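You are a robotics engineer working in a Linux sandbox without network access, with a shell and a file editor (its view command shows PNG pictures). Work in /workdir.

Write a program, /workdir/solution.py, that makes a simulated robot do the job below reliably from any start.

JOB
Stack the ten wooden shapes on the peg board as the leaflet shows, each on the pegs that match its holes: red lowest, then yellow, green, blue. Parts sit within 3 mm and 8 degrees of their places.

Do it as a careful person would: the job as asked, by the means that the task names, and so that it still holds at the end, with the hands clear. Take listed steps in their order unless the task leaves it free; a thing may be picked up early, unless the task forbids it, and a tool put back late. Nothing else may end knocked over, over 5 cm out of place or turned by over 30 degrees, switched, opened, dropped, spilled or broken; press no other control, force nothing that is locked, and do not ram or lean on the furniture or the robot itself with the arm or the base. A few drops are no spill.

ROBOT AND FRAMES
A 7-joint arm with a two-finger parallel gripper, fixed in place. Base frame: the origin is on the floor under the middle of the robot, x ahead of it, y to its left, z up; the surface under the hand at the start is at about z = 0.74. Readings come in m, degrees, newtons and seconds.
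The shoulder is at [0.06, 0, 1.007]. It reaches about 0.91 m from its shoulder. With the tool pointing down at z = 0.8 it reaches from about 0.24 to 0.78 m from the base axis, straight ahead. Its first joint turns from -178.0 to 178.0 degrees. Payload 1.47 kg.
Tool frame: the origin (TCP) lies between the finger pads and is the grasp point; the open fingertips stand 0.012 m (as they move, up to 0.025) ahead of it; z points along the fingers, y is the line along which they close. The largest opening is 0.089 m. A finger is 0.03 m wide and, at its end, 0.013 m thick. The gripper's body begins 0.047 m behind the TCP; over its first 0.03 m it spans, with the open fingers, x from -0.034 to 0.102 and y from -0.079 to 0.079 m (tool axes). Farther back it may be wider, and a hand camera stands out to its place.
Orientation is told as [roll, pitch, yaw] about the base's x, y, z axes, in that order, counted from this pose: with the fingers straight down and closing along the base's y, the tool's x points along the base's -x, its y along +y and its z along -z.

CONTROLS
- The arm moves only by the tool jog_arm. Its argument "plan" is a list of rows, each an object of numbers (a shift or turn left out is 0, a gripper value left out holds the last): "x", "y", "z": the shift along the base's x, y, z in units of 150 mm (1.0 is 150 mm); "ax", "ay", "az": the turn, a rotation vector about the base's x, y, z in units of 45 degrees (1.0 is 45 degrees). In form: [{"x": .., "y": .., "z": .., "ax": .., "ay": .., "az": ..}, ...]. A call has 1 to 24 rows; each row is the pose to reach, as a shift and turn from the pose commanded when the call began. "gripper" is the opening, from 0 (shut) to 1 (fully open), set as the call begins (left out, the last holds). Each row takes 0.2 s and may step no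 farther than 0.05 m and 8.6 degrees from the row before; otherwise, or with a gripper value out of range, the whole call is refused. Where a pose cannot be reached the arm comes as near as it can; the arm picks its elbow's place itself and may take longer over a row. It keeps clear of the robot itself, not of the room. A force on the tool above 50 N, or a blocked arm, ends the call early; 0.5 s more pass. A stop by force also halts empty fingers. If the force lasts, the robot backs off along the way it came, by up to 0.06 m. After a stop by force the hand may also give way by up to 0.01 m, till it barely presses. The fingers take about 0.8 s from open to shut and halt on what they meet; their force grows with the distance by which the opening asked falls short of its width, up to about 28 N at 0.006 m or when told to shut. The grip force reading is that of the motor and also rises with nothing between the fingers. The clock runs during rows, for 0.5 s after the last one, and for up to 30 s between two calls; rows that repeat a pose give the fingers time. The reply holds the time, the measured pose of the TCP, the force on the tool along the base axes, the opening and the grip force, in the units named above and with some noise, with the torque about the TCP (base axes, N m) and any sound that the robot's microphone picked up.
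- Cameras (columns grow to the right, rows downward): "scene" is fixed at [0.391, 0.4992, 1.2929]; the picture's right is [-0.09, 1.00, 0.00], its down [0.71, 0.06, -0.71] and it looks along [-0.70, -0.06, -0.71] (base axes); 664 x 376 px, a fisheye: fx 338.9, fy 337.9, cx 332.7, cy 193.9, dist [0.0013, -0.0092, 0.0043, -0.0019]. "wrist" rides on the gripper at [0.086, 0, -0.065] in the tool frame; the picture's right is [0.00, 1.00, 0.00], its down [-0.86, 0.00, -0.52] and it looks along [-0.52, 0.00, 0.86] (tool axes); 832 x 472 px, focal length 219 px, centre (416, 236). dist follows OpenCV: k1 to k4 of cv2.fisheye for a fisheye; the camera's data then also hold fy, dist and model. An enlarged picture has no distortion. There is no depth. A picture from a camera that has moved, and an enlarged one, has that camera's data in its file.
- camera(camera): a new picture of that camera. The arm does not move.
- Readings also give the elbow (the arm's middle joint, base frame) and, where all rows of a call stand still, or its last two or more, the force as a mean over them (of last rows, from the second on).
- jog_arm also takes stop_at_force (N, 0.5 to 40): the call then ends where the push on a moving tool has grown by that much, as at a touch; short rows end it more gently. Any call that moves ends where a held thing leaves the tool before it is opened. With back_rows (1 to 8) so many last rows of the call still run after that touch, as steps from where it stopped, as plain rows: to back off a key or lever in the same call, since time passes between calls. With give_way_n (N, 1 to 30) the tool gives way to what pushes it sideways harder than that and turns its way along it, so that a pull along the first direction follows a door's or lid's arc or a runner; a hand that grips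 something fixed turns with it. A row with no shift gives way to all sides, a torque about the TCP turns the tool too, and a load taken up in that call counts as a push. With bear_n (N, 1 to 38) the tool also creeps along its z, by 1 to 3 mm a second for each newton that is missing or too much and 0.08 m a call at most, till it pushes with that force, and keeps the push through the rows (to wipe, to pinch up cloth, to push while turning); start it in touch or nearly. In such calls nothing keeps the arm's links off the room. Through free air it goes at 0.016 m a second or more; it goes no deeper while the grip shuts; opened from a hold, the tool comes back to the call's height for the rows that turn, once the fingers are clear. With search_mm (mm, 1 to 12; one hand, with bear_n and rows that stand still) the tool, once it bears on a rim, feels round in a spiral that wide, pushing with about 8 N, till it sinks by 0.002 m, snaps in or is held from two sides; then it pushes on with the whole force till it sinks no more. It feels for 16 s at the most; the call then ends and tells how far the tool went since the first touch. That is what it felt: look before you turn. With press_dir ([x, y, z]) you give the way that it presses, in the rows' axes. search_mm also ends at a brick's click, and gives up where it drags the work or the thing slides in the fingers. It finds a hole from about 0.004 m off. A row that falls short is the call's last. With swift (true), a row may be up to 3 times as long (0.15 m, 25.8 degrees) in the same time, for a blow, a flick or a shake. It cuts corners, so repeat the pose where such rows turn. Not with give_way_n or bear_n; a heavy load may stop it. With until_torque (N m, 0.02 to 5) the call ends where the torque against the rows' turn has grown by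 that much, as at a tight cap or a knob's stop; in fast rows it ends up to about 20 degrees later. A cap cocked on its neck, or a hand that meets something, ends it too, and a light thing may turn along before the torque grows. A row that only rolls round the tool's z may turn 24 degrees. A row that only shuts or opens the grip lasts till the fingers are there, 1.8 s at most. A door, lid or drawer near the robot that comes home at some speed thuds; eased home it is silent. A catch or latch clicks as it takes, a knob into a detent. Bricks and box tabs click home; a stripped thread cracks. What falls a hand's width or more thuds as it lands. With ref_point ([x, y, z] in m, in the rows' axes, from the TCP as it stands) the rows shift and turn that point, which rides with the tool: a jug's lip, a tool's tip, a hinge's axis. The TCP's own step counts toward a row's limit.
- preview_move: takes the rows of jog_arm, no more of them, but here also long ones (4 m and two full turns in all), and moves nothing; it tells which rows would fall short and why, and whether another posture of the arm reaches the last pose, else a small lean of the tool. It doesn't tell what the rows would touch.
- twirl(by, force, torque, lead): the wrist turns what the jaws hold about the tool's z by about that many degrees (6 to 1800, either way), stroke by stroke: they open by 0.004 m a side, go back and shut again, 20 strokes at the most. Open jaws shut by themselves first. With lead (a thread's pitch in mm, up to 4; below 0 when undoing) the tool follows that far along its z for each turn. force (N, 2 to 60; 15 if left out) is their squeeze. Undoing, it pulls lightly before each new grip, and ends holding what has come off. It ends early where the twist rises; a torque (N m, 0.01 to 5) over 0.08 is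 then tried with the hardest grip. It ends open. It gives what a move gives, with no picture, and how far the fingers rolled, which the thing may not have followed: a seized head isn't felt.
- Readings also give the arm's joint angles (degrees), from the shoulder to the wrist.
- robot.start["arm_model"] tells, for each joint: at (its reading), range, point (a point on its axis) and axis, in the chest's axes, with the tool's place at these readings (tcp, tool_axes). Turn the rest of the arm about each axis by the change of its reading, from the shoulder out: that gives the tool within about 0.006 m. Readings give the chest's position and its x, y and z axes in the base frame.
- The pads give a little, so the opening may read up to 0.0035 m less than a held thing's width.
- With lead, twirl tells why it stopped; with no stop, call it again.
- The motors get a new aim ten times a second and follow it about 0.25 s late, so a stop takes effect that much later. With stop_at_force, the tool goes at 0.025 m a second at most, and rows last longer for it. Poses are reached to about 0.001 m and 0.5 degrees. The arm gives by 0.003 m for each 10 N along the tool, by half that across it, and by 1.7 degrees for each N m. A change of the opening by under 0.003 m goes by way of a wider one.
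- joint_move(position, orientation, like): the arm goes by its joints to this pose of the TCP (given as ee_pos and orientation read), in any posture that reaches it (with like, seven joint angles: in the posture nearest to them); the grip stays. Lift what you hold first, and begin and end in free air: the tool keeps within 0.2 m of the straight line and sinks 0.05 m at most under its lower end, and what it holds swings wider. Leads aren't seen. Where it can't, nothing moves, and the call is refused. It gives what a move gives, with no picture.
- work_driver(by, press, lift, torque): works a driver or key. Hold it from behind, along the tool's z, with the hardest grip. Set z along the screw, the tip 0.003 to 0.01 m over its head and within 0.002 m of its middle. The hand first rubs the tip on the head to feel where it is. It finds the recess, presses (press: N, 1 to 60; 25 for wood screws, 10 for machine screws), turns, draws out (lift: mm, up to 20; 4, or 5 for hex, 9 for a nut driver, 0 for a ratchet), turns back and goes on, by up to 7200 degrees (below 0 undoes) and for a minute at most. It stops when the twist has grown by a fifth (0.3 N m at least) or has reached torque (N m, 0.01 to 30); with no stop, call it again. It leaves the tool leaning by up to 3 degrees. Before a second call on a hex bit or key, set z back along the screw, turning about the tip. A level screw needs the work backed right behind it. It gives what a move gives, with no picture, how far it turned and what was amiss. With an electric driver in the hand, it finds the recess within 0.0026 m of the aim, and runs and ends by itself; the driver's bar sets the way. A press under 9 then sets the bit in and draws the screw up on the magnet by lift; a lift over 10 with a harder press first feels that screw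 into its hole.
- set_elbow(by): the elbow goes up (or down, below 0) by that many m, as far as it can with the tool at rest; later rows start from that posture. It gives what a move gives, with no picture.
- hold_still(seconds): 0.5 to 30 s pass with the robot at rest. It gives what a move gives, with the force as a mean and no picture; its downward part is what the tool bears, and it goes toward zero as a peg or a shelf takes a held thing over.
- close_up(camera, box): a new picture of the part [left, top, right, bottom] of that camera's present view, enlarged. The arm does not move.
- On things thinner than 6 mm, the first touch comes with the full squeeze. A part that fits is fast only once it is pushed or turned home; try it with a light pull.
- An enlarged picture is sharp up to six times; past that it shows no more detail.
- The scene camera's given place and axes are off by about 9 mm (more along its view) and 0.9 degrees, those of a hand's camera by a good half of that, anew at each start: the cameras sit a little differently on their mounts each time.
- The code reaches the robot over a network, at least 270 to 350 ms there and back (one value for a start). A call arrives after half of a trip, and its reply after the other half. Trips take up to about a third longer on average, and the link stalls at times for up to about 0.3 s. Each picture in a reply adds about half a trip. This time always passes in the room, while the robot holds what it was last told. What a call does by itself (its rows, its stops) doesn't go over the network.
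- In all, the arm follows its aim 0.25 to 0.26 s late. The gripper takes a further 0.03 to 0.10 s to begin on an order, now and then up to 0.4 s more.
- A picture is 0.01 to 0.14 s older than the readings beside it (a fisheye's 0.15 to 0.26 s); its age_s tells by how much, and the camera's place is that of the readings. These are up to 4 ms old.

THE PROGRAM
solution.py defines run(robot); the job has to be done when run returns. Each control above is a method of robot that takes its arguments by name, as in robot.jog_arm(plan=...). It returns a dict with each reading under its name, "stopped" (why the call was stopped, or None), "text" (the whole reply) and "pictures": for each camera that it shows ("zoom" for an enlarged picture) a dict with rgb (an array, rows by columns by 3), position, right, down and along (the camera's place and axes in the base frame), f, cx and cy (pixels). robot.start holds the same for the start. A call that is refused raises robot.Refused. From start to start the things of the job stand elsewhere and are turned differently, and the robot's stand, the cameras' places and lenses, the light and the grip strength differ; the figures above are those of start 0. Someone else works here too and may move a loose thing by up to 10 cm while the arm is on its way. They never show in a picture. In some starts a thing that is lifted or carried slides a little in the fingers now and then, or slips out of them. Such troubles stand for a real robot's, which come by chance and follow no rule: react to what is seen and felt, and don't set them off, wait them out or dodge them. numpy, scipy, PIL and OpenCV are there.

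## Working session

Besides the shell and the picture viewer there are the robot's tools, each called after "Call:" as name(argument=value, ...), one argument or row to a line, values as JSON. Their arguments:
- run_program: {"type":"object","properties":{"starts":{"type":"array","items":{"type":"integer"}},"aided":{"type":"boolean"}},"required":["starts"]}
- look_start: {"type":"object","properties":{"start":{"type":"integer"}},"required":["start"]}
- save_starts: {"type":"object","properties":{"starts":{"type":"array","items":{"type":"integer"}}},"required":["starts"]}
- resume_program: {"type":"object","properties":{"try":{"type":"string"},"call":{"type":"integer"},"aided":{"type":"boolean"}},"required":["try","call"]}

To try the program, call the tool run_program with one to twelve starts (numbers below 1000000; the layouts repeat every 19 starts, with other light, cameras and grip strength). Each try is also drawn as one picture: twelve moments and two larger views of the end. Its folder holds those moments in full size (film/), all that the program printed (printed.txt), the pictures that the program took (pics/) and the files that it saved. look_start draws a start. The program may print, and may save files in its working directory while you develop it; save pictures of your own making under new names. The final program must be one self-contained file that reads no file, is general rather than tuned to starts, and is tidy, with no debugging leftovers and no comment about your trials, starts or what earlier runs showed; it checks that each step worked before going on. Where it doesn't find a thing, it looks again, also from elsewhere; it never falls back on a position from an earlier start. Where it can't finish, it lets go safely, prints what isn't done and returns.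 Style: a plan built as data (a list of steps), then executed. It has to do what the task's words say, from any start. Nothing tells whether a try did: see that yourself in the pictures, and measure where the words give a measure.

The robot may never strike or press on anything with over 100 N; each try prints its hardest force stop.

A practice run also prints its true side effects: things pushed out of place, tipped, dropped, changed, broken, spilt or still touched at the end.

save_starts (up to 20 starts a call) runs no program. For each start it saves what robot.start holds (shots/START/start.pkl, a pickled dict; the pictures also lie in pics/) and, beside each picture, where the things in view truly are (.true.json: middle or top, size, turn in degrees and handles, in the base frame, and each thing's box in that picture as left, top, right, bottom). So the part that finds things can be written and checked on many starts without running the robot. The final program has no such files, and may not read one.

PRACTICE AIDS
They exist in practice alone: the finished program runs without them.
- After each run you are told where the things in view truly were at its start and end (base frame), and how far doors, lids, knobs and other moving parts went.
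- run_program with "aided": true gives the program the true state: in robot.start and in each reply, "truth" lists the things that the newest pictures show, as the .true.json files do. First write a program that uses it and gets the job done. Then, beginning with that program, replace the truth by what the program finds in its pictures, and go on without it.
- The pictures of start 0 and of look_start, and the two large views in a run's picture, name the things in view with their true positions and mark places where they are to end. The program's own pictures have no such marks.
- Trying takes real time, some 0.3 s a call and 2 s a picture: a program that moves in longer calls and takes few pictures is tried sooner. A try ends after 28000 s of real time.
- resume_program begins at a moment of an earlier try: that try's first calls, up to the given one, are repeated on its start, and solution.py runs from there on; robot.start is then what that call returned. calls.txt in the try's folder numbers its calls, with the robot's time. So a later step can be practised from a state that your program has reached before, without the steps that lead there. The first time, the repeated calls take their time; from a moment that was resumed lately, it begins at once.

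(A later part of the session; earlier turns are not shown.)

```bash
cd /workdir && cat src/b_vision.py
```

```text
# ---------------------------------------------------------------- seeing

# Range of hue and of saturation, and the mix of red, green and blue that sets a colour off.
COLOURS = {'red': ((-25, 20), (0.3, 1.0), (0.80, -0.35, -0.45)),
           'yellow': ((38, 65), (0.5, 1.0), (0.48, 0.33, -0.81)),
           'green': ((90, 165), (0.25, 1.0), (-0.60, 0.78, -0.18)),
           'blue': ((205, 250), (0.3, 1.0), (-0.60, -0.18, 0.78)),
           'wood': ((20, 50), (0.25, 0.65), (0.60, 0.18, -0.78))}
RIM, HOLE, PEG = range(3)
STENCIL_STEP, STENCIL_HALF = 0.0015, 27
MAP_STEP, MAP_SIZE = 0.004, 351


class View:
    """A picture of the wrist camera, white-balanced by `gain`."""

    def __init__(self, picture, mount=Frame(), gain=1.0, hand=()):
        u, _, vt = np.linalg.svd(np.array([picture['right'], picture['down'], picture['along']]).T)
        self.nominal = Frame(picture['position'], u @ vt)
        self.camera = self.nominal @ mount
        self.hand = list(hand)
        self.focal = picture['f']
        self.centre = np.array([picture['cx'], picture['cy']]) - 0.5
        self.size = np.array(picture['rgb'].shape[1::-1])
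        self.linear = cv2.GaussianBlur(np.float32(picture['rgb'] * gain / 255) ** 2.2, (0, 0), 0.6)
        self.rgb = self.linear ** np.float32(1 / 2.2)
        self.log = np.log(255 * self.rgb + 30)
        self.hsv = cv2.cvtColor(self.rgb, cv2.COLOR_RGB2HSV)

    def project(self, points):
        local = self.camera.local(points)
        return self.focal * local[:, :2] / np.maximum(local[:, 2:], 1e-3) + self.centre

    def on_plane(self, pixels, z):
        rays = lift((pixels - self.centre) / self.focal, 1.0) @ self.camera.rot.T
        return self.camera.pos + rays * ((z - self.camera.pos[2]) / np.minimum(rays[:, 2:], -1e-3))

    def sees(self, points, solids=(), border=0):
        pixels = self.project(points)
        seen = ((pixels >= border) & (pixels <= self.size - 1 - border)).all(1)
        for box in [*self.hand, *solids]:
            seen &= ~box.hides(self.camera.pos, points)
        return seen

    def mask(self, colour):
        (first, last), (palest, deepest), _ = COLOURS[colour]
        hue, saturation, value = cv2.split(self.hsv)
        return np.uint8(((hue - first) % 360 < last - first) & (saturation * value > 0.05)
                        & (saturation > palest) & (saturation <= deepest))


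def sample(image, pixels):
    return cv2.remap(image, np.float32(pixels), None, cv2.INTER_LINEAR, borderMode=cv2.BORDER_REPLICATE)


def white_balance(picture, table):
    """Gains that make the table grey."""
    view = View(picture)
    pixels = grid(np.arange(0, view.size[0], 4), np.arange(0, view.size[1], 4))
    out = radius(view.on_plane(pixels, table).T)
    _, saturation, value = view.hsv[pixels[:, 1], pixels[:, 0]].T
    rgb = view.rgb[pixels[:, 1], pixels[:, 0]][(out > 0.35) & (out < 0.75) & (saturation < 0.35) & (value > 0.2)]
    if len(rgb) < 100:
        return np.ones(3)
    blueness = rgb[:, 2] / rgb[:, 0]
    grey = np.median(rgb[blueness >= np.percentile(blueness, 60)], 0)
    return grey.mean() / grey


def arc(centre, size, z, normals, sort):
    """Edge points round a level circle: places, ways outwards, ways along, and their sort."""
    return (lift(centre + size * normals, z), lift(normals, 0), lift(normals[:, ::-1] * [-1, 1], 0),
            np.full(len(normals), sort))


def peg_edges(eye):
    """The sides, tips and feet of the pegs as they show from `eye`, in the board's frame."""
    parts = []
    for foot, top in PEGS:
        away = np.linalg.norm(eye[:2] - foot)
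        near = (eye[:2] - foot) / away
        side = near[::-1] * [-1, 1]
        fan = np.linspace(-1.1, 1.1, 5)[:, None]
        fan = near * np.cos(fan) + side * np.sin(fan)
        if away < 0.8 * (eye[2] - top):
            parts.append(arc(foot, PEG_RADIUS, top - PEG_CHAMFER, -fan, PEG))
        if away > 0.2 * (eye[2] - top):
            parts.append(arc(foot, PEG_RADIUS, BOARD.thick, fan, PEG))
            heights = np.arange(top - PEG_CHAMFER - 0.002, BOARD.thick + 0.003, -0.005)
            for normal in (side, -side):
                normals = np.tile(normal + near * PEG_RADIUS / away, (len(heights), 1))
                places, outwards, _, sorts = arc(foot, PEG_RADIUS, heights, normals, PEG)
                parts.append((places, outwards, np.tile(UP, (len(heights), 1)), sorts))
    return parts


def model_edges(shape, eye):
    """The edges of a shape that show from `eye`, in the shape's frame."""
    facing = ((eye[:2] - shape.outline) * shape.normals).sum(1)
    z = np.where(facing > 0, shape.bevel, shape.thick - shape.bevel)
    slope = np.arctan2(-facing, eye[2] - z)
    outwards = lift(shape.normals * np.cos(slope)[:, None], np.sin(slope))
    places, _, along, sorts = arc(shape.outline, -shape.bevel, z, shape.normals, RIM)
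    parts = [(places + shape.bevel * outwards, outwards, along, sorts)]
    parts += [arc(hole, -HOLE_RADIUS, shape.thick - 0.0005, ring(1, 16), HOLE) for hole in shape.holes]
    if shape is BOARD:
        parts += peg_edges(eye)
    return [np.concatenate(column) for column in zip(*parts)]


class Match:
    """For each edge point of a body, the picture's edge that lies within `reach` of it."""

    def __init__(self, view, body, reach, solids, sorts):
        frame = body.frame
        columns = model_edges(body.shape, frame.local(view.camera.pos))
        local, outwards, along, sort = (column[np.isin(columns[3], sorts)] for column in columns)
        points = frame.world(local)
        pixels = view.project(points)
        along = view.project(points + 1e-4 * along @ frame.rot.T) - pixels
        along /= np.linalg.norm(along, axis=1, keepdims=True) + 1e-12
        across = along[:, ::-1] * [1, -1]
        outwards = view.project(points + 1e-4 * outwards @ frame.rot.T) - pixels
        across *= np.sign((outwards * across).sum(1, keepdims=True))
        scale = np.maximum(view.camera.local(points)[:, 2], 1e-3) / view.focal

        def step(image, offsets, half):
            """The change of colour from outside to inside at these offsets."""
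            middle = pixels[:, None] + across[:, None] * offsets[..., None]
            return sum(sign * sample(image, middle - (sign * half * across + k * along)[:, None])
                       for k in (-1, 0, 1) for sign in (1, -1)) / 3

        span = np.clip(reach / scale, 2.5, 50)[:, None]
        spread = np.linspace(-1, 1, 29)
        change = step(view.log, span * spread, np.maximum(0.8, span / 14))
        tint = np.where((sort == RIM)[:, None], COLOURS[body.colour][2], 1 / 3)
        strength = np.einsum('nsc,nc->ns', change, tint)
        strength[sort == PEG] = 0.6 * np.linalg.norm(change[sort == PEG], axis=2)
        inner = strength[:, 1:-1]
        peaks = np.pad(inner * ((inner >= strength[:, 2:]) & (inner > strength[:, :-2])), ((0, 0), (1, 1)))
        rows, best = np.arange(len(local)), (peaks * np.exp(-0.7 * spread ** 2)).argmax(1)
        offsets = span * spread[best, None] + np.minimum(2.0, 8e-4 / scale)[:, None] * np.linspace(-1, 1, 15)
        change = step(view.linear, offsets, 0.8)
        weight = np.einsum('nsc,nc->ns', change, change[:, 7])
        weight = np.maximum(weight - 0.7 * weight.max(1, keepdims=True), 0) + 1e-12
        offset = (weight * offsets).sum(1) / weight.sum(1)

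        self.view, self.sort = view, sort
        self.seen = view.sees(points, solids, span)
        found = self.seen & (peaks[rows, best] > np.where(sort == PEG, 0.025, 0.04))
        self.agrees = found & (abs(offset) < np.maximum(7e-4 / scale, 1.2))
        self.local, self.across, self.scale = local[found], across[found], scale[found]
        self.pixels = (pixels + across * offset[:, None])[found]

    def errors(self, frame):
        """Distances of the model's edges from the picture's, and how they change with the pose."""
        view, points = self.view, frame.world(self.local)
        seen = view.camera.local(points)
        ray = seen[:, :2] / seen[:, 2:]
        errors = ((ray * view.focal + view.centre - self.pixels) * self.across).sum(1) * seen[:, 2] / view.focal
        slope = lift(self.across, -(self.across * ray).sum(1)) @ view.camera.rot.T
        return errors, np.c_[slope, np.cross(points - frame.pos, slope)]


def refine(views, body, reaches, freedom, solids=(), sorts=(RIM, HOLE, PEG)):
    """Fit a body to the edges in some views; `freedom` bounds its shifts and turns.

    The score is the share of the edges in sight that agree, for the sort that agrees least.
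    """
    moved, prior = np.zeros(6), np.diag((3e-4 / np.array(freedom)) ** 2)
    for reach in reaches:
        matches = [Match(view, body, reach, solids, sorts) for view in views]
        for _ in range(3):
            normal, pull = prior.copy(), prior @ moved
            for match in matches:
                errors, slopes = match.errors(body.frame)
                weight = 1 / (1 + (errors / np.maximum(0.3 * reach, 0.5 * match.scale)) ** 2) ** 2
                normal += (slopes.T * weight) @ slopes
                pull += slopes.T @ (weight * errors)
            change = -np.linalg.solve(normal, pull)
            moved += change
            body = replace(body, frame=Frame(body.frame.pos + change[:3], turn(change[3:]) @ body.frame.rot))
    matches = [Match(view, body, reaches[-1], solids, sorts) for view in views]
    sort, seen, agrees = (np.concatenate([getattr(match, name) for match in matches])
                          for name in ('sort', 'seen', 'agrees'))
    least_seen = 0.15 if body.shape is BOARD else 0.6
    shares = {s: agrees[sort == s].sum() / max(seen[sort == s].sum(), least_seen * (sort == s).sum() / len(views))
              for s in np.unique(sort)}
    return replace(body, score=min(shares.values()), shares=shares)


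def best_fit(bodies):
    return max(bodies, key=lambda body: body.score, default=None)


def patches(view, colour, z):
    """Middles, on the plane at `z`, and sizes of the patches of a colour that may hold a piece."""
    mask = cv2.morphologyEx(view.mask(colour), cv2.MORPH_OPEN, np.ones((3, 3), np.uint8))
    for contour in cv2.findContours(mask, cv2.RETR_EXTERNAL, cv2.CHAIN_APPROX_NONE)[0]:
        patch = hull(view.on_plane(contour[:, 0], z))
        middle, size = cv2.minEnclosingCircle(patch)
        if len(contour) >= 20 and cv2.contourArea(patch) > 500 and size < 100 and radius(np.array(middle) / 1000) < 1.0:
            yield np.array(middle) / 1000, size / 1000


def stencil(shape, angle, skew):
    """A piece as it shows on the plane of its top face; its underside is shifted by `skew`."""
    def drawn(points):
        return np.int32(np.round(16 * (points / STENCIL_STEP + STENCIL_HALF)))

    rot, image = yawed(angle)[:2, :2].T, np.zeros((2 * STENCIL_HALF + 1,) * 2, np.uint8)
    outline = shape.outline @ rot
    cv2.fillConvexPoly(image, cv2.convexHull(drawn(np.r_[outline, outline + skew])), 100, cv2.LINE_AA, 4)
    cv2.fillConvexPoly(image, drawn(outline), 255, cv2.LINE_AA, 4)
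    for hole in shape.holes @ rot:
        cv2.fillConvexPoly(image, drawn(hole + ring(HOLE_RADIUS, 12)), 0, cv2.LINE_AA, 4)
    return np.float32(image)


def stencil_fits(view, colour, z):
    """For each patch and shape, the piece lying flat at height `z` that looks most like the patch."""
    top = z + THICK
    paint = view.mask(colour) * view.hsv[..., 1] * view.hsv[..., 2]
    for middle, size in patches(view, colour, top):
        half = STENCIL_HALF + round(max(size - 0.015, 0.012) / STENCIL_STEP)
        steps = np.arange(-half, half + 1) * STENCIL_STEP
        pixels = view.project(lift(middle + grid(steps, steps), top))
        window = sample(paint, pixels.reshape(len(steps), -1, 2))
        skew = view.on_plane(view.project(lift(middle[None], z)), top)[0, :2] - middle
        for shape in LAYERS[colour]:
            fits = []
            for angle in np.arange(0, shape.symmetry - 0.1, 10 * DEG):
                likeness = cv2.matchTemplate(window, stencil(shape, angle, skew), cv2.TM_CCOEFF_NORMED)
                _, score, _, place = cv2.minMaxLoc(likeness)
                place = middle + (np.array(place) + STENCIL_HALF - half) * STENCIL_STEP
                fits.append(Body(colour, shape, Frame((*place, z), yawed(angle)), score))
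            yield best_fit(fits)


def find_pieces(view, z, wanted, solids=()):
    """Those of the wanted pieces that this view shows whole, lying flat at height `z`."""
    colours = {colour for colour, _ in wanted}
    guesses = sorted((guess for colour in colours for guess in stencil_fits(view, colour, z)), key=lambda g: -g.score)
    found = []
    for index, guess in enumerate(guesses):
        margin = guess.frame.world(lift(guess.shape.outline + 0.004 * guess.shape.normals, THICK))
        if (guess.score > 0.74 and guess.key in wanted and view.sees(margin, solids).mean() > 0.9
                and all(guess.frame.distance(better.frame) > 0.028 for better in guesses[:index])
                and all(guess.key != piece.key for piece in found)):
            piece = refine([view], guess, (0.003, 0.002, 0.0015), (0.01, 0.01, 0.01, 1e-6, 1e-6, 1), solids)
            top = view.on_plane(view.project(piece.frame.world(THICK * UP)[None]), z + THICK)[0]
            if piece.shares[HOLE] > 0.55:
                found.append(replace(piece, frame=Frame(top - THICK * UP, piece.frame.rot), score=guess.score))
    return found


def fit_held(view, held):
    """The best fit of a piece that may have slid or swivelled between the pads; all in the tool's frame."""
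    slides = [(x, z, pitch) for x, z in grid(np.arange(-2, 3), np.arange(-3, 4)) for pitch in range(-2, 3)]
    best = replace(held, score=0.0)
    for x, z, pitch in sorted(slides, key=np.linalg.norm):
        slide = Frame(held.middle + [0.006 * x, 0, 0.005 * z], turn([0, 20 * DEG * pitch, 0])) @ Frame(-held.middle)
        fit = refine([view], replace(held, frame=slide @ held.frame), (0.006, 0.004, 0.002),
                     (0.01, 0.01, 0.01, 1e-6, 0.3, 1e-6), sorts=[RIM])
        if fit.score > 0.4:
            fit = refine([view], fit, (0.0015, 0.001, 0.001), (0.005, 0.005, 0.005, 0.1, 0.1, 0.1))
            best = best_fit([best, replace(fit, score=(2 * fit.shares[RIM] + fit.shares[HOLE]) / 3)])
        if best.score > 0.8:
            break
    return best


def sweep(maps, around, z, angles, response):
    """For each angle, the strongest response on maps turned by it, and the frame of that place."""
    middle = MAP_SIZE // 2
    for angle in angles:
        warp = cv2.getRotationMatrix2D((middle, middle), angle / DEG, 1)
        values = response(*(cv2.warpAffine(np.float32(m), warp, (MAP_SIZE, MAP_SIZE)) for m in maps))
        _, strongest, _, place = cv2.minMaxLoc(values)
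        turned = Frame((*around[:2], z), yawed(angle))
        yield strongest, turned @ Frame((*((np.array(place) - middle) * MAP_STEP), 0))


def band(image, length, width, shift=0.0):
    """Means of a map over rectangles whose middles lie `shift` further along its columns."""
    size = tuple(2 * round(side / MAP_STEP / 2) + 1 for side in (length, width))
    return np.roll(cv2.blur(image, size, borderType=cv2.BORDER_CONSTANT), -round(shift / MAP_STEP), 0)


def merged_map(views, images, around, z):
    """Images of some views laid onto the plane at `z` and averaged, and where that map holds."""
    steps = (np.arange(MAP_SIZE) - MAP_SIZE // 2) * MAP_STEP
    points = lift(grid(steps, steps) + around[:2], z)
    total = count = np.zeros((MAP_SIZE, MAP_SIZE))
    for view, image in zip(views, images):
        seen = view.sees(points).reshape(count.shape)
        total = total + seen * sample(np.float32(image), view.project(points).reshape(*count.shape, 2))
        count = count + seen
    return total / np.maximum(count, 1), count > 0


def find_board(views, table, around, solids=()):
    """The board's best fit to these views, tried both ways round."""
    def response(wood):
        inner = band(wood, 0.335, 0.092)
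        return inner - (band(wood, 0.375, 0.132) * 0.375 * 0.132 - inner * 0.335 * 0.092) / 0.0187

    masks = [np.maximum.reduce([view.mask(colour) for colour in COLOURS]) for view in views]
    wood, _ = merged_map(views, masks, around, table + BOARD.thick)
    places = sorted(sweep([wood], around, table, np.arange(0, 180, 3) * DEG, response), key=lambda p: -p[0])
    guesses = []
    for _, frame in places:
        if len(guesses) < 3 and all(frame.distance(other) > 0.05 for other in guesses):
            guesses.append(frame)
    freedom = (0.03, 0.03, 1e-6, 1e-6, 1e-6, 0.2)
    rough = best_fit(refine(views, Body('wood', BOARD, frame), (0.015, 0.008, 0.004, 0.002), freedom, solids, [RIM])
                     for frame in guesses)
    return best_fit(refine(views, replace(rough, frame=rough.frame @ Frame(rot=yawed(angle))),
                           (0.002, 0.0015), freedom, solids) for angle in (0, np.pi))


def find_leaflet(views, table, around):
    """The frame of the leaflet's foot (y points behind it): a bright step of the leaflet's width."""
    def response(bright, seen):
        step = np.clip(band(bright, 0, 0, 0.004) - band(bright, 0, 0.008, -0.012), -0.25, 0.25)
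        step *= band(seen, 0, 0.04) > 0.99
        step[:MAP_SIZE // 2] = 0
        return 2 * band(step, LEAFLET_WIDTH, 0) - 1.2 * band(step, LEAFLET_WIDTH + 0.084, 0)

    maps = merged_map(views, [view.log.min(2) for view in views], around, table)
    angles = bearing(around) - np.pi / 2 + np.arange(-55, 56) * DEG
    strength, foot = max(sweep(maps, around, table, angles, response), key=lambda place: place[0])
    log('leaflet', strength, foot)  #dev
    return foot if strength > 0.08 else None


def hole_pixels(view, piece):
    """Where the middles of a piece's holes lie in a view (None for one that doesn't show dark)."""
    offsets = grid(*[np.linspace(-0.008, 0.008, 33)] * 2)
    out = np.linalg.norm(offsets, axis=1)
    for hole in piece.shape.holes:
        for _ in range(3):
            pixels = view.project(piece.frame.world(lift(hole + offsets, THICK)))
            light = sample(view.linear, pixels[None])[0].sum(1)
            face, pit = np.median(light[(out > 0.0068) & (out < 0.008)]), np.percentile(light[out < 0.004], 70)
            weight = np.clip(2 * (face - light) / (face - pit + 1e-6) - 0.5, 0, 1) * (out < 0.0072)
            hole = hole + weight @ offsets / (weight.sum() + 1e-9)
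        yield view.project(piece.frame.world(lift(hole[None], THICK)))[0] if pit < 0.6 * face else None


def calibrate(sightings, table):
    """The camera's mounting and the table's height under which all views agree on the holes.

    Also gives the usual remaining disagreement.
    """
    first, rows = {}, []
    for view, piece in sightings:
        reference = first.setdefault(piece.key, piece).frame
        if reference.distance(piece.frame) < 0.04:
            apart = piece.frame.yaw - reference.yaw
            alike = Frame(rot=yawed(wrap(apart, piece.shape.symmetry) - apart))
            pixels = hole_pixels(view, replace(piece, frame=piece.frame @ alike))
            rows += [(4 * PIECES.index(piece.key) + i, view, pixel)
                     for i, pixel in enumerate(pixels) if pixel is not None]
    same = np.equal.outer(*[[hole for hole, _, _ in rows]] * 2)
    repeated = same.sum(1) > 1
    if repeated.sum() < 24:
        raise Setback('too few holes were seen to calibrate the camera')
    rays = np.array([[*((pixel - view.centre) / view.focal), 1] for _, view, pixel in rows])
    eyes = np.array([view.nominal.pos for _, view, _ in rows])
    axes = np.array([view.nominal.rot for _, view, _ in rows])

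    def errors(x, trust):
        start = eyes + axes @ x[:3]
        way = np.einsum('nij,nj->ni', axes, rays @ turn(x[3:6]).T)
        depth = (table + x[6] + THICK - 0.0007 - start[:, 2:]) / way[:, 2:]
        places, weight = (start + way * depth)[:, :2], 0.25 / depth
        share = same * (trust * weight[:, 0] ** 2)
        return 1000 * weight * (places - share @ places / share.sum(1, keepdims=True))

    x, trust = np.zeros(7), np.ones(len(rows))
    for _ in range(3):
        x = least_squares(lambda x: np.r_[errors(x, trust).ravel(), x * [20, 20, 20, 20, 20, 20, 200]],
                          x, loss='soft_l1', f_scale=0.4, x_scale=1e-3).x
        left = np.linalg.norm(errors(x, trust), axis=1)
        trust = 1 / (1 + left ** 2)
    log('calib', len(rows), x[:3] * 1e3, x[3:6] / DEG, x[6] * 1e3, np.median(left[repeated]))  #dev
    return Frame(x[:3], turn(x[3:6])), table + x[6], np.median(left[repeated]) / 1000
```

```bash
cd /workdir && cat src/c_scene.py
```

```text
# ---------------------------------------------------------------- planning

CRUISE = 0.145          # the tool's height over the table between places
LEAST_GAP = 0.0015      # between the hand and anything else
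RELEASE = 0.012         # how much the fingers open to let go


def path(waypoints, step=0.04):
    """Tool frames through waypoints in polar form, close enough together to be rows of a move."""
    frames = []
    for a, b in zip(waypoints, waypoints[1:]):
        length = np.linalg.norm((b - a)[:3] * [1, max(a[0], b[0]), 1])
        angle = np.hypot(b[1] - a[1] + b[3] - a[3], np.linalg.norm(b[4:] - a[4:]))
        rows = int(max(length / step, angle / (7.5 * DEG))) + 1
        frames += [from_polar(a + (b - a) * (i + 1) / rows) for i in range(rows)]
    return frames


def clearance(tool, parts, points):
    """The least distance between the hand and some points; below zero where they lie in it."""
    local = tool.local(points)
    local = local[(abs(local) < 0.17).all(1)]
    local[:, 1] = abs(local[:, 1])
    beyond = np.maximum(parts[:, None, 0] - local, local - parts[:, None, 1])
    distance = np.linalg.norm(np.maximum(beyond, 0), axis=2) + np.minimum(beyond.max(2), 0)
    return distance.min(initial=0.05)


@dataclass
class Grasp:
    tool: Frame
    width: float
    opening: float
    direct: bool        # the piece can go onto its pegs as it is then held


class Scene:
    """What is known of the things on the table, and where the hand can go among them."""

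    def __init__(self):
        self.table = 0.74
        self.board = None
        self.leaflet = None
        self.loose = {}
        self.stacked = []
        self.ground = []        # places where things have stood: the table is free between them

    def note(self, piece):
        """Take a sighting in place of those that it contradicts, unless it is a doubtful one."""
        rivals = [key for key, other in self.loose.items()
                  if key == piece.key or other.frame.distance(piece.frame) < 0.028]
        if piece.score > 0.8 or all(key == piece.key and self.loose[key].frame.distance(piece.frame) < 0.028
                                    for key in rivals):
            self.loose = {key: other for key, other in self.loose.items() if key not in rivals} | {piece.key: piece}
            if all(np.linalg.norm(piece.frame.pos - place) > 0.03 for place in self.ground):
                self.ground.append(piece.frame.pos)

    def seat(self, key):
        """A piece as it lies once it is stacked."""
        colour, shape = key
        height = BOARD.thick + list(LAYERS).index(colour) * THICK
        return Body(colour, shape, self.board.frame @ Frame((shape.station, 0, height)))

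    def pieces(self, but=None):
        return [piece for piece in [*self.loose.values(), *map(self.seat, self.stacked)] if piece.key != but]

    def leaflet_boxes(self):
        if self.leaflet is None:
            return []
        sheet = self.leaflet @ Frame(rot=turn([np.pi / 2 - LEAFLET_LEAN, 0, 0]))
        return [Box(sheet, (-LEAFLET_WIDTH / 2, 0, -0.002), (LEAFLET_WIDTH / 2, LEAFLET_LENGTH, 0))]

    def board_boxes(self):
        """The board's top face, which hides the table under it."""
        return [Box(self.board.frame, (-0.165, -0.043, BOARD.thick - 0.002), (0.165, 0.043, BOARD.thick))] \
            if self.board else []

    def peg_boxes(self):
        return [Box(self.board.frame, (*(foot - PEG_RADIUS), 0), (*(foot + PEG_RADIUS), top)) for foot, top in PEGS]

    def leaflet_points(self, margin=0.02):
        """Points on the leaflet and its prop, grown by a margin."""
        if self.leaflet is None:
            return np.zeros((0, 3))
        half = LEAFLET_WIDTH / 2 + margin
        x, up = grid(np.linspace(-half, half, 47), np.linspace(0, 1, 30)).T
        back, z = LEAFLET_LENGTH * np.sin(LEAFLET_LEAN), (LEAFLET_LENGTH * np.cos(LEAFLET_LEAN)) * up
        return self.leaflet.world(np.r_[np.c_[x, back * up - margin, z],
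                                        np.c_[x, LEAFLET_DEPTH + (back - LEAFLET_DEPTH) * up + margin, z]])

    def obstacles(self, but=None):
        """Points on everything that the hand has to keep off."""
        face = lift(grid(np.linspace(-0.16, 0.16, 33), np.linspace(-0.04, 0.04, 9)), BOARD.thick)
        pegs = [lift(foot + ring(PEG_RADIUS, 6), z) for foot, top in PEGS
                for z in np.arange(top + 0.001, BOARD.thick, -0.01)]
        return np.concatenate([self.board.rims(), self.board.frame.world(np.concatenate([face, *pegs])),
                               self.leaflet_points(), *(piece.rims() for piece in self.pieces(but))])

    def fence(self):
        """The area that is known to hold nothing but the job's things."""
        return hull([SHOULDER, *self.ground, *(self.board.rims()[::8] if self.board else ())])

    def overhang(self, tool, fence):
        """How far the hand sticks out of the fence, towards walls and other people's things."""
        corners = [(-0.036, 0.079, -0.06), (-0.036, -0.079, -0.06), (0.13, 0.04, -0.09), (0.13, -0.04, -0.09)]
        return max(outside(fence, corner) for corner in tool.world(np.array(corners)))

    def lookout(self, side, fallback):
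        """Radius and bearing of a safe place over the right (-1), middle (0) or left (1) of the things."""
        places = sorted(self.ground, key=bearing) or [fallback]
        middle = np.mean(places, 0)
        place = middle + 0.7 * abs(side) * (places[-1 if side > 0 else 0] - middle)
        return np.clip(radius(place), 0.3, 0.45), bearing(place)

    def route(self, start, goal):
        """The best of a direct way, a way nearer to the robot, and one that turns over the middle."""
        middle = np.array(self.lookout(0, from_polar(start).pos))
        ways = [[start, goal],
                [start, *(np.r_[min(end[0], 0.5), end[1:]] for end in (start, goal)), goal],
                [start, *(np.r_[middle, end[2:]] for end in (start, goal)), goal]]
        points, fence, parts = self.leaflet_points(), self.fence(), hand_parts(0.03, FULL_OPENING)

        def cost(frames):
            gap = min(clearance(tool, parts, points) for tool in frames)
            overhang = max(self.overhang(tool, fence) for tool in frames)
            bend = min(map(wrist_bend, frames))
            return (300 * max(0, 0.005 - gap) + 30 * max(0, overhang - 0.07) + 3 * max(0, 25 * DEG - bend)
                    + 0.01 * len(frames))

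        return min(map(path, ways), key=cost)

    def best_setting(self, held, coming_from, points):
        """The best tool frame for seating a piece that is held so: cost, frame and release height."""
        seat, fence, options = self.seat(held.key).frame, self.fence(), []
        width = np.ptp(held.rims()[:, 1])
        parts = hand_parts(width, width + RELEASE)
        for angle in np.arange(0, 2 * np.pi - 0.01, held.shape.symmetry):
            tool = seat @ Frame(rot=yawed(angle)) @ held.frame.inverse()
            if reachable(tool) and reachable(tool.at_height(self.table + CRUISE)):
                for short in (0.0007, 0.003, 0.005, 0.007, 0.010, 0.014, 0.018):
                    if clearance(tool.raised(short), parts, points) > LEAST_GAP:
                        across = abs(tool.rot[:, 1] @ self.board.frame.rot[:, 0])
                        cost = (150 * short + 0.4 * across + 30 * max(0, self.overhang(tool, fence) - 0.06)
                                + 0.1 * twist(tool) ** 2 + 0.15 * abs(twist(tool) - twist(coming_from)))
                        options.append((cost, tool, short))
                        break
        return min(options, key=lambda option: option[0], default=None)

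    def grasps(self, piece):
        """Ways to grip a piece from above; the hand leans only as far as it must to reach."""
        shape = piece.shape
        for heading in np.arange(24) * 15 * DEG:
            closing = np.array([np.sin(heading), -np.cos(heading)])
            extent = shape.outline @ closing
            aligned = abs(wrap(heading, shape.flats)) < DEG
            width = np.ptp(extent) if aligned else np.ptp(shape.outline, axis=0).min()
            for lean in np.array([0, 12, 20, 27, 33, 39, 45]) * DEG:
                tool = hand_pose((*closing * (extent.max() + extent.min()) / 2, 0), heading, lean)
                corner = tool.rot @ [-0.015 * min(1, lean / (20 * DEG)), 0, fingertip(width)]
                tool = piece.frame @ Frame(tool.pos - corner + (0.003 + 0.001 * (lean > 0)) * UP, tool.rot)
                if reachable(tool) and reachable(tool.at_height(self.table + CRUISE)):
                    for spare in (0.018, 0.010):
                        yield Grasp(tool, width, min(np.ptp(extent) + spare, FULL_OPENING), aligned and not lean), \
                            0.3 * (spare < 0.018) + (not aligned) + lean
                    break

    def best_grasp(self, piece, coming_from):
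        points, fence, options = self.obstacles(but=piece.key), self.fence(), []
        for grasp, cost in self.grasps(piece):
            tool = grasp.tool
            gap = clearance(tool, hand_parts(grasp.width, grasp.opening), points)
            if gap < LEAST_GAP:
                continue
            held = replace(piece, frame=tool.inverse() @ piece.frame)
            setting = self.best_setting(held, tool, points) if grasp.direct else None
            cost += (150 * max(0, 0.008 - gap) + 40 * max(0, self.overhang(tool, fence) - 0.06)
                     + 0.1 * twist(tool) ** 2 + 0.15 * abs(twist(tool) - twist(coming_from))
                     + (setting[0] if setting else 4))
            options.append((cost, replace(grasp, direct=setting is not None)))
            options[-1][1].info = np.array([cost, gap, self.overhang(tool, fence), twist(tool) / DEG])  #dev
        if not options:
            raise Setback('there is no way to grip it')
        return min(options, key=lambda option: option[0])[1]

    def free_spot(self, held, tool):
        """A tool frame that sets the held piece down flat where it is easy to grip again."""
        points, fence, options = self.obstacles(but=held.key), self.fence(), []
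        among = hull(self.ground + list(self.board.rims()))
        parts, piece = hand_parts(0.03, FULL_OPENING), tool @ held.frame
        for out, towards in grid(np.arange(0.32, 0.65, 0.02), np.arange(-60, 140, 3) * DEG):
            place = (*(SHOULDER + yawed(towards) @ [out, 0, 0])[:2], self.table)
            room = np.linalg.norm(points[:, :2] - place[:2], axis=1).min()
            if room < 0.042 or outside(among, place) > -0.01:
                continue
            for wound in np.arange(-3, 4) * 30 * DEG:
                goal = Frame(place, yawed(piece.yaw + towards - bearing(piece.pos) + wound)) @ held.frame.inverse()
                gap = clearance(goal, parts, points)
                if gap > LEAST_GAP and reachable(goal) and reachable(goal.at_height(self.table + CRUISE)):
                    options.append((100 * max(0, 0.075 - room) + 100 * max(0, 0.01 - gap)
                                    + 30 * max(0, self.overhang(goal, fence) - 0.06)
                                    + 6 * max(0, 35 * DEG - wrist_bend(goal))
                                    + goal.distance(tool) + 0.1 * abs(wound), goal))
        if not options:
            raise Setback('there is no free place to set it down')
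        return min(options, key=lambda option: option[0])[1]


# ---------------------------------------------------------------- moving

class Arm:
    """Moves the tool, keeping track of the pose that it was last told to reach."""

    def __init__(self, robot):
        self.robot = robot
        self.read(robot.start)
        self.aim = self.tool

    def read(self, reply):
        rot = Rotation.from_euler('xyz', reply['orientation'], degrees=True).as_matrix()
        self.tool = Frame(reply['ee_pos'], rot @ np.diag([-1.0, 1.0, -1.0]))
        self.opening = reply['grip_width']
        self.force = np.array(reply['contact_force'])
        self.elbow = np.array(reply['elbow'])
        self.joints = np.array(reply['joint angles']) * DEG
        self.stopped = reply.get('stopped')
        self.reply = reply  #dev

    def polar(self):
        """The aim in polar form, with its twist on the side that the wrist is wound to."""
        polar = to_polar(self.aim)
        polar[3] = wrap(polar[3] + self.joints[6]) - self.joints[6]
        return polar

    def follow(self, frames, **options):
        """Go through these frames; tells whether the tool got to the last."""
        for first in range(0, len(frames), 20):
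            part = frames[first:first + 20]
            rows = [np.r_[(frame.pos - self.aim.pos) / 0.15,
                          Rotation.from_matrix(frame.rot @ self.aim.rot.T).as_rotvec() / (45 * DEG)] for frame in part]
            plan = [dict(zip(('x', 'y', 'z', 'ax', 'ay', 'az'), row.tolist())) for row in rows]
            self.read(self.robot.jog_arm(plan=plan, **options))
            r = self.reply; log('   jog', r['t'], len(part), options, self.tool, 'err', np.round((self.tool.pos - part[-1].pos) * 1e3, 1), round(self.tool.angle(part[-1]) / DEG, 1), 'F', r['contact_force'], 'w', r['grip_width'], 'J', [round(j) for j in r['joint angles']], 'E', np.round(self.elbow, 2), (r['stopped'] or '')[:150], [l for l in r['text'].split('\n') if 'sound' in l or 'heard' in l or 'reach' in l] or '')  #dev
            if self.stopped or self.tool.distance(part[-1]) > 0.006 or self.tool.angle(part[-1]) > 3 * DEG:
                self.aim = self.tool
                return False
            self.aim = Frame(0.7 * part[-1].pos + 0.3 * self.tool.pos, part[-1].rot)
        return True

    def glide(self, goal, step=0.04, **options):
        return self.follow(path([self.polar(), to_polar(goal)], step), **options)

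    def creep(self, goal, step=0.005, force=6):
        """Go slowly, stopping at a touch."""
        return self.glide(goal, step, stop_at_force=force)

    def ease_down(self, goal):
        """Come down to a frame in short steps, each of which takes out the error of the last."""
        for height in (0.012, 0.008, 0.004, 0.0):
            if not self.creep(goal.raised(height), 0.02):
                return False
            self.aim = self.tool
        return True

    def nudge_down(self, z, step):
        """Go straight down to a height; after a touch go on from where it has pushed the tool."""
        for _ in range(4):
            before = self.tool.pos[2]
            if self.creep(self.aim.at_height(z), step, force=10):
                return True
            if before - self.tool.pos[2] < 0.0003:
                break
        return False

    def grip(self, opening):
        self.follow([self.aim], gripper=float(np.clip(opening / FULL_OPENING, 0, 1)))

    def tangled(self):
        """Whether the upper arm has wound itself up or the wrist has flipped over."""
        return abs(self.joints[2]) > 80 * DEG or abs(self.joints[4]) > 120 * DEG or self.joints[5] < 0

    def untangle(self, goal):
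        """Go by the joints to a frame in free air, into the plain posture."""
        angles = Rotation.from_matrix(goal.rot @ np.diag([-1.0, 1.0, -1.0])).as_euler('xyz', degrees=True)
        like = [bearing(goal.pos) / DEG, -10, 0, 120, 0, 70, -twist(goal) / DEG]
        self.read(self.robot.joint_move(position=goal.pos.tolist(), orientation=angles.tolist(), like=like))
        log('   untangle', goal, self.tool, self.joints / DEG, self.stopped)  #dev
        self.aim = self.tool

    def tuck_elbow(self):
        """Bring the elbow back up if it has wandered sideways, where a wall may be."""
        if abs((yawed(-bearing(self.tool.pos)) @ (self.elbow - SHOULDER))[1]) > 0.14:
            log('   elbow', self.elbow)  #dev
            self.read(self.robot.set_elbow(by=0.15))
            self.aim = self.tool
            log('   elbow now', self.elbow, self.tool)  #dev
```

```bash
cd /workdir && cat src/d_job.py
```

```text
# ---------------------------------------------------------------- the job

HELD_BOX = [300, 215, 532, 375]         # part of the wrist picture that shows a held piece
STATION_BOX = [96, 0, 736, 363]         # part that shows the board under the hand
ATTEMPTS = 7


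def name(key):
    return f'{key[0]} {key[1].name}'


class Job:
    def __init__(self, robot):
        self.robot, self.arm, self.scene = robot, Arm(robot), Scene()
        self.mount, self.gain = Frame(), np.ones(3)
        self.held = None        # the piece in the fingers, in the tool's frame
        self.views = []         # of the first look over the table

    # -- looking

    def view(self, picture):
        hand = hand_boxes(self.arm.tool, self.arm.opening)
        dump('view', picture['position'], picture['f'], self.arm.tool.pos, self.arm.tool.rot, self.arm.opening)  #dev
        return View(picture, self.mount, self.gain, hand)

    def look(self, box=None):
        if box is None:
            return self.view(self.robot.camera(camera='wrist')['pictures']['wrist'])
        return self.view(self.robot.close_up(camera='wrist', box=box)['pictures']['zoom'])

    def look_closely(self, view, points):
        """An enlarged picture of the part of a view that shows these points."""
        pixels = view.project(points)
        middle, half = (pixels.min(0) + pixels.max(0)) / 2, np.maximum(0.65 * np.ptp(pixels, axis=0), 45)
        box = np.clip([middle - half, middle + half], 0, view.size)
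        return self.look(box.astype(int).ravel().tolist()) if (box[1] - box[0]).min() > 40 else view

    def held_boxes(self):
        return [replace(self.held, frame=self.arm.tool @ self.held.frame).box()] if self.held else []

    def notice(self, view):
        """Note the loose pieces that a view shows."""
        scene = self.scene
        wanted = [key for key in PIECES if key not in scene.stacked and not (self.held and key == self.held.key)]
        found = find_pieces(view, scene.table, wanted, scene.leaflet_boxes() + scene.board_boxes() + self.held_boxes())
        for piece in found[::-1]:
            scene.note(piece)
        log('  see', [f'{p.colour[0]}{p.shape.name[0]} {p.score:.2f} {p.frame.pos[0]:.3f},{p.frame.pos[1]:.3f}' for p in found])  #dev

    def look_from(self, side, wound, lean, height):
        """Look at the table from over the right (-1), middle (0) or left (1) of the things."""
        spot = self.scene.lookout(side, self.arm.tool.pos)
        self.travel(from_polar(np.r_[spot, self.scene.table + height, wound * DEG, 0, -lean * DEG, 0]))
        view = self.look()
        self.notice(view)
        return view

    def look_round(self):
        """Views of the table from one place after another."""
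        for side in (0, -1, 1):
            yield self.look_from(side, 0, 37, 0.24)
        for side, wound in ((1, 90), (0, 150), (-1, 90), (0, -90), (0, -150), (1, -90)):
            yield self.look_from(side, wound, 15, 0.24)

    def refind_board(self, views):
        scene = self.scene
        around = from_polar(np.r_[scene.lookout(0, self.arm.tool.pos), np.zeros(5)]).pos
        for tried in [views, *([view] for view in views[::-1] if len(views) > 1)]:
            board = find_board(tried, scene.table, around, self.held_boxes())
            log('  find board', board)  #dev
            if board.score > 0.45:
                scene.board = board
                return True
        return False

    def search_board(self):
        if not any(self.refind_board([view]) for view in self.look_round()):
            raise Setback('the board is nowhere to be seen')

    def track_board(self, view, also=()):
        """Correct the board's pose from a near view; tells whether it is still about there."""
        scene = self.scene
        solids = [piece.box() for piece in [*scene.pieces(), *also]] + self.held_boxes()
        for reaches in ((0.005, 0.003, 0.0015, 0.001), (0.02, 0.012, 0.008, 0.005, 0.003, 0.0015, 0.001)):
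            board = refine([view], scene.board, reaches, (0.002, 0.002, 1e-6, 1e-6, 1e-6, 0.02), solids)
            log('  board', board, 'moved', scene.board.frame.inverse() @ board.frame)  #dev
            if board.score > 0.45:
                scene.board = board
                return True
        return False

    def measure_held(self):
        """Find how the piece sits in the fingers; tells whether it could be made out."""
        view, tool = self.look(HELD_BOX), self.arm.tool
        view.hand, view.camera = [], tool.inverse() @ view.camera
        piece = fit_held(view, self.held)
        log('  held', replace(piece, frame=tool @ piece.frame), 'in hand', piece.frame, 'change', (piece.middle - self.held.middle) * 1e3, round(piece.frame.angle(self.held.frame) / DEG, 1))  #dev
        if piece.score > 0.65:
            self.held = piece
        return piece.score > 0.65

    def is_seated(self, key, view, tolerance=0.004):
        scene, seat = self.scene, self.scene.seat(key)
        solids = scene.peg_boxes() + [piece.box() for piece in scene.pieces() if piece.shape is not seat.shape]
        piece = refine([view], seat, (0.004, 0.002, 0.001), (0.002, 0.002, 0.005, 0.03, 0.03, 0.03), solids, [RIM])
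        log('  seated', piece, seat.frame.inverse() @ piece.frame)  #dev
        return piece.score > 0.6 and piece.frame.distance(seat.frame) < tolerance and piece.frame.tilt < 4 * DEG

    # -- moving

    def check_held(self):
        if self.held and (self.arm.opening < 0.02 or 'left' in (self.arm.stopped or '')):
            self.held = None
            raise Setback('it slipped out of the fingers')

    def expect(self, arrived):
        self.check_held()
        if not arrived:
            raise Setback(f'the arm did not get there ({self.arm.stopped})')

    def rise(self):
        arm, height = self.arm, self.scene.table + CRUISE
        if arm.aim.pos[2] < height - 0.003:
            self.expect(arm.glide(arm.aim.at_height(height), 0.015))

    def travel(self, goal):
        arm, scene = self.arm, self.scene
        self.rise()
        arrived = arm.follow(scene.route(arm.polar(), to_polar(goal)))
        if not arm.stopped and (arm.tangled() or not arrived):
            free_air = np.r_[scene.lookout(0, arm.tool.pos), scene.table + 0.25, np.zeros(4)]
            arm.follow(scene.route(arm.polar(), free_air)) or arm.glide(arm.aim.at_height(free_air[2]))
            self.expect(arm.tool.pos[2] > free_air[2] - 0.05)
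            arm.untangle(from_polar(free_air))
            arrived = arm.follow(scene.route(arm.polar(), to_polar(goal)))
        self.expect(arrived)
        arm.tuck_elbow()

    def hover(self, tool):
        self.travel(tool.at_height(self.scene.table + CRUISE))

    def let_go(self):
        self.arm.grip(self.arm.opening + RELEASE)
        self.held = None

    # -- handling one piece

    def approach(self, key):
        """Go over a piece and see it from there; gives the piece and the way to grip it."""
        scene = self.scene
        for _ in range(4):
            if key not in scene.loose:
                self.rise()
                self.notice(self.look())
            if key not in scene.loose and not any(key in scene.loose for _ in self.look_round()):
                raise Setback('it is nowhere to be seen')
            expected = scene.loose.pop(key)
            self.hover(scene.best_grasp(expected, self.arm.aim).tool)
            self.notice(self.look())
            if key in scene.loose and scene.loose[key].frame.distance(expected.frame) < 0.03:
                piece = scene.loose.pop(key)
                return piece, scene.best_grasp(piece, self.arm.aim)
        raise Setback('it is not where it was seen')

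    def pick(self, key):
        """Grip a piece and lift it; tells whether it can be stacked as it is held."""
        arm = self.arm
        piece, grasp = self.approach(key)
        log('  pick', piece, grasp, grasp.info if hasattr(grasp, 'info') else '')  #dev
        arm.grip(grasp.opening)
        self.hover(grasp.tool)
        self.expect(arm.creep(grasp.tool.raised(0.022), 0.02))
        self.expect(arm.creep(grasp.tool))
        arm.grip(0)
        if not grasp.width - 0.006 < arm.opening < (grasp.width + 0.004 if grasp.direct else grasp.opening):
            arm.grip(grasp.opening)
            raise Setback('the fingers did not close on it')
        self.held = replace(piece, frame=grasp.tool.inverse() @ piece.frame)
        self.rise()
        return grasp.direct

    def set_down(self):
        """Put the held piece on a free part of the table."""
        arm, scene = self.arm, self.scene
        self.hover(scene.free_spot(self.held, arm.aim))
        self.measure_held()
        self.notice(self.look())
        goal = scene.free_spot(self.held, arm.aim)
        self.hover(goal)
        arm.creep(goal.raised(0.02), 0.02) and arm.creep(goal.raised(-0.004), 0.002, force=4)
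        self.check_held()
        piece = replace(self.held, frame=arm.tool @ self.held.frame)
        scene.note(replace(piece, frame=Frame((*piece.middle[:2], scene.table), yawed(piece.frame.yaw)), score=1.0))
        self.let_go()
        self.rise()

    def setting(self):
        setting = self.scene.best_setting(self.held, self.arm.aim, self.scene.obstacles())
        if setting is None:
            self.set_down()
            raise Setback('it does not sit well in the fingers')
        return setting[1:]

    def line_up(self):
        """Hold the piece over its pegs and measure both; gives the tool's seat and release height."""
        for _ in range(3):
            self.hover(self.setting()[0])
            if not self.measure_held():
                self.set_down()
                raise Setback('it cannot be made out in the fingers')
            if self.track_board(self.look(STATION_BOX)):
                return self.setting()
            self.search_board()
        raise Setback('the board is not where it was seen')

    def lower(self):
        """Lower the held piece down its pegs; tells whether it went all the way."""
        arm, scene, key = self.arm, self.scene, self.held.key
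        tool, short = self.line_up()
        tips = scene.table + key[1].peg_top - scene.seat(key).frame.pos[2]
        log('  place', tool, short, tips)  #dev
        self.hover(tool)
        if arm.ease_down(tool.raised(tips + 0.003)):
            log('  entry', name(key), tool.local(arm.tool.pos)[:2] * 1e3)  #dev
            if arm.nudge_down(tool.pos[2] + tips - 0.009, 0.002):
                log('  entered', name(key), tool.local(arm.tool.pos)[:2] * 1e3)  #dev
                arm.nudge_down(tool.pos[2] + short, 0.005)
        self.check_held()
        log('  lowered', name(key), tool.local(arm.tool.pos) * 1e3, short * 1e3)  #dev
        return arm.tool.pos[2] - tool.pos[2] < short + 0.004

    def place(self):
        """Put the held piece on its pegs, let go and see that it is seated."""
        scene, key = self.scene, self.held.key
        if not any(self.lower() for _ in range(3)):
            self.set_down()
            raise Setback('it does not slide down its pegs')
        self.let_go()
        self.rise()
        view = self.look(STATION_BOX)
        self.track_board(view, [scene.seat(key)])
        if not self.is_seated(key, view):
            raise Setback('it is not seated')
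        scene.stacked.append(key)

    # -- the steps of the plan

    def survey(self):
        picture = self.robot.start['pictures']['wrist']
        self.gain = white_balance(picture, self.scene.table)
        self.notice(self.view(picture))
        for view in self.look_round():
            self.views.append(view)
            if len(self.views) >= 3 and len(self.scene.loose) >= len(PIECES) - 2:
                return
        if not self.scene.loose:
            raise Setback('no shapes are to be seen')

    def calibrate(self):
        scene = self.scene
        for wounds in ((100, 0, -100), (-140, -50, 50, 140)):
            self.views += [self.look_from(0, wound, 0, 0.19) for wound in wounds]
            sightings = [(view, piece) for view in self.views for piece in find_pieces(view, scene.table, PIECES)]
            mount, table, error = calibrate(sightings, scene.table)
            if error < 0.0005:
                self.mount, scene.table = mount, table
                for view in self.views:
                    view.camera = view.nominal @ mount
                return
        raise Setback('the views do not agree')

    def locate(self):
        scene = self.scene
        scene.leaflet = find_leaflet(self.views[:3], scene.table, np.mean(scene.ground, 0))
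        scene.loose, scene.ground = {}, []
        for view in self.views:
            self.notice(view)
        if not self.refind_board(self.views):
            self.search_board()

    def stack(self, key):
        colour, shape = key
        if any(other not in self.scene.stacked for other in PIECES[:PIECES.index(key)] if other[1] is shape):
            raise Setback('a shape that belongs under it is missing')
        for _ in range(ATTEMPTS):
            try:
                if self.held or self.pick(key):
                    return self.place()
                self.set_down()
            except (Setback, self.robot.Refused) as trouble:
                print(f'{name(key)}: {trouble}')
                log('SETBACK', name(key), trouble)  #dev
        raise Setback('every attempt failed')

    def inspect(self):
        scene = self.scene
        middle = scene.board.frame.pos
        self.travel(from_polar([radius(middle) - 0.07, bearing(middle), scene.table + 0.2, 0, 0, -20 * DEG, 0]))
        view = self.look()
        self.track_board(self.look_closely(view, scene.board.rims()))
        tops = {shape: (colour, shape) for colour, shape in scene.stacked}.values()
        wrong = [name(key) for key in tops
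                 if not self.is_seated(key, self.look_closely(view, scene.seat(key).rims()), THICK / 2)]
        if wrong:
            raise Setback('not seen in place: ' + ', '.join(wrong))

    def clear_hand(self):
        """Put down whatever is held, and lift the hand off everything."""
        if self.held:
            self.set_down()
        self.rise()


@dataclass
class Step:
    words: str
    action: callable
    arguments: tuple = ()
    vital: bool = False     # nothing after it can be done without it


def make_plan():
    return [Step('look over the table', Job.survey, vital=True),
            Step('calibrate the wrist camera', Job.calibrate, vital=True),
            Step('locate the board, the shapes and the leaflet', Job.locate, vital=True),
            *(Step(f'stack the {name(key)}', Job.stack, (key,)) for key in PIECES),
            Step('check the stacks', Job.inspect)]


def run(robot):
    job, plan, undone = Job(robot), make_plan(), []
    for index, step in enumerate(plan):
        log('STEP', step.words, job.arm.reply['t'], round(time.process_time()))  #dev
        try:
            step.action(job, *step.arguments)
        except (Setback, robot.Refused) as trouble:
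            undone.append(f'{step.words} ({trouble})')
            log('FAILED', undone[-1])  #dev
            job.clear_hand()
            if step.vital:
                undone += [later.words for later in plan[index + 1:]]
                break
    print('Not done: ' + '; '.join(undone) if undone else 'All ten shapes are stacked.')
```

```bash
cd /workdir && ls; ls runs 2>/dev/null | tail -20; cat dev/lib.py; cat dev/show.sh; cat dev/ed.py
```

```text
__pycache__
build.sh
dev
pics
runs
shots
solution.py
src
start0
005_start4
006_start4
007_start0
007_start1
007_start4
007_start6
008_start0
008_start1
008_start4
008_start6
009_start2
009_start6
010_start21
010_start22
010_start24
010_start26
010_start27
010_start28
010_start29
010_start30
import sys,os,glob,pickle,time,re,json; os.chdir('/workdir'); sys.path.insert(0,'/workdir/dev')
from measure import load
exec(''.join(open(f'src/{n}.py').read() for n in ('a_geometry','b_vision','c_scene','d_job')).replace("open('log.txt', 'w')","sys.stdout").replace("'dump.pkl'","'/dev/null'"))
np.set_printoptions(suppress=True,linewidth=200,precision=3)
def parse_frame(t):
    a=[float(x) for x in re.findall(r'-?\d+\.?\d*(?:e-?\d+)?',t)]; return Frame(np.array(a[:3])/1e3,Rotation.from_euler('xyz',a[3:6],degrees=True).as_matrix())
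SH={s.name:s for s in (*SHAPES,BOARD)}
def parse_body(l):
    m=re.search(r'(red|yellow|green|blue|wood) (\w+) (<.*?>)',l); return Body(m[1],SH[m[2]],parse_frame(m[3]))
class Run:
    def __init__(s,d):
        s.d=d=glob.glob(f'runs/{d}*')[0]; s.log=open(d+'/log.txt').read().split('\n')
        s.files=sorted(f for f in glob.glob(d+'/pics/*png') if 'scene' not in f); s.dump=[]
        f=open(d+'/dump.pkl','rb')
        while True:
            try: s.dump.append(pickle.load(f))
            except EOFError: break
        a=[float(x) for x in re.findall(r'-?\d+\.?\d*(?:e-?\d+)?',[l for l in s.log if l.startswith('calib')][-1])]
        s.mount=Frame(np.array(a[1:4])/1e3,turn(np.array(a[4:7])*DEG)); s.table=.74+a[7]/1e3
        s.gain=white_balance(load(s.files[0]),.74); s.vd=[x for x in s.dump if x[0]=='view']
    def view(s,i):
        d=s.vd[i]; v=View(load(s.files[i]),s.mount,s.gain,hand_boxes(Frame(d[3],d[4]),d[5])); v.tool=Frame(d[3],d[4]); return v
def overlay(v,bodies,size=460,pad=.012,solids=()):
    P=v.project(bodies[0].rims()); m=pad*v.focal/np.linalg.norm(bodies[0].middle-v.camera.pos); c=(P.min(0)+P.max(0))/2; h=(P.max(0)-P.min(0)).max()/2+m; k=size/2/h
    im=cv2.warpAffine(np.uint8(np.clip(v.rgb[...,::-1]*255*1.15,0,255)),np.array([[k,0,size/2-k*c[0]],[0,k,size/2-k*c[1]]]),(size,size),flags=cv2.INTER_CUBIC)
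    for b in bodies:
        L=b.frame.world(model_edges(b.shape,b.frame.local(v.camera.pos))[0]); L=L[v.sees(L,solids)]
        for p in (v.project(L)-c)*k+size/2: cv2.circle(im,tuple(np.round(p*8).astype(int).tolist()),10,(255,255,0),-1,cv2.LINE_AA,3)
    return im
def sheet(ims,n=3,f='dev/a.png'):
    ims=ims+[ims[0]*0]*(-len(ims)%n); cv2.imwrite(f,np.vstack([np.hstack(ims[i:i+n]) for i in range(0,len(ims),n)]))
#!/bin/bash
# show.sh run pattern before after
grep -m${5:-1} -B${3:-6} -A${4:-0} "$2" /workdir/runs/$1*/log.txt | sed 's/ E \[[^]]*\]//; s/np.float64//g; s/, / /g' | cut -c1-${W:-210}
import os; os.chdir('/workdir')
def sub(p,old,new,count=1):
    s=open(p).read(); assert old in s,(p,old); open(p,'w').write(s.replace(old,new,count))
def between(p,a,b,new):
    s=open(p).read(); i=s.index(a); j=s.index(b,i); open(p,'w').write(s[:i]+new+s[j:])
A,B,C,D=[f'src/{n}.py' for n in ('a_geometry','b_vision','c_scene','d_job')]
```

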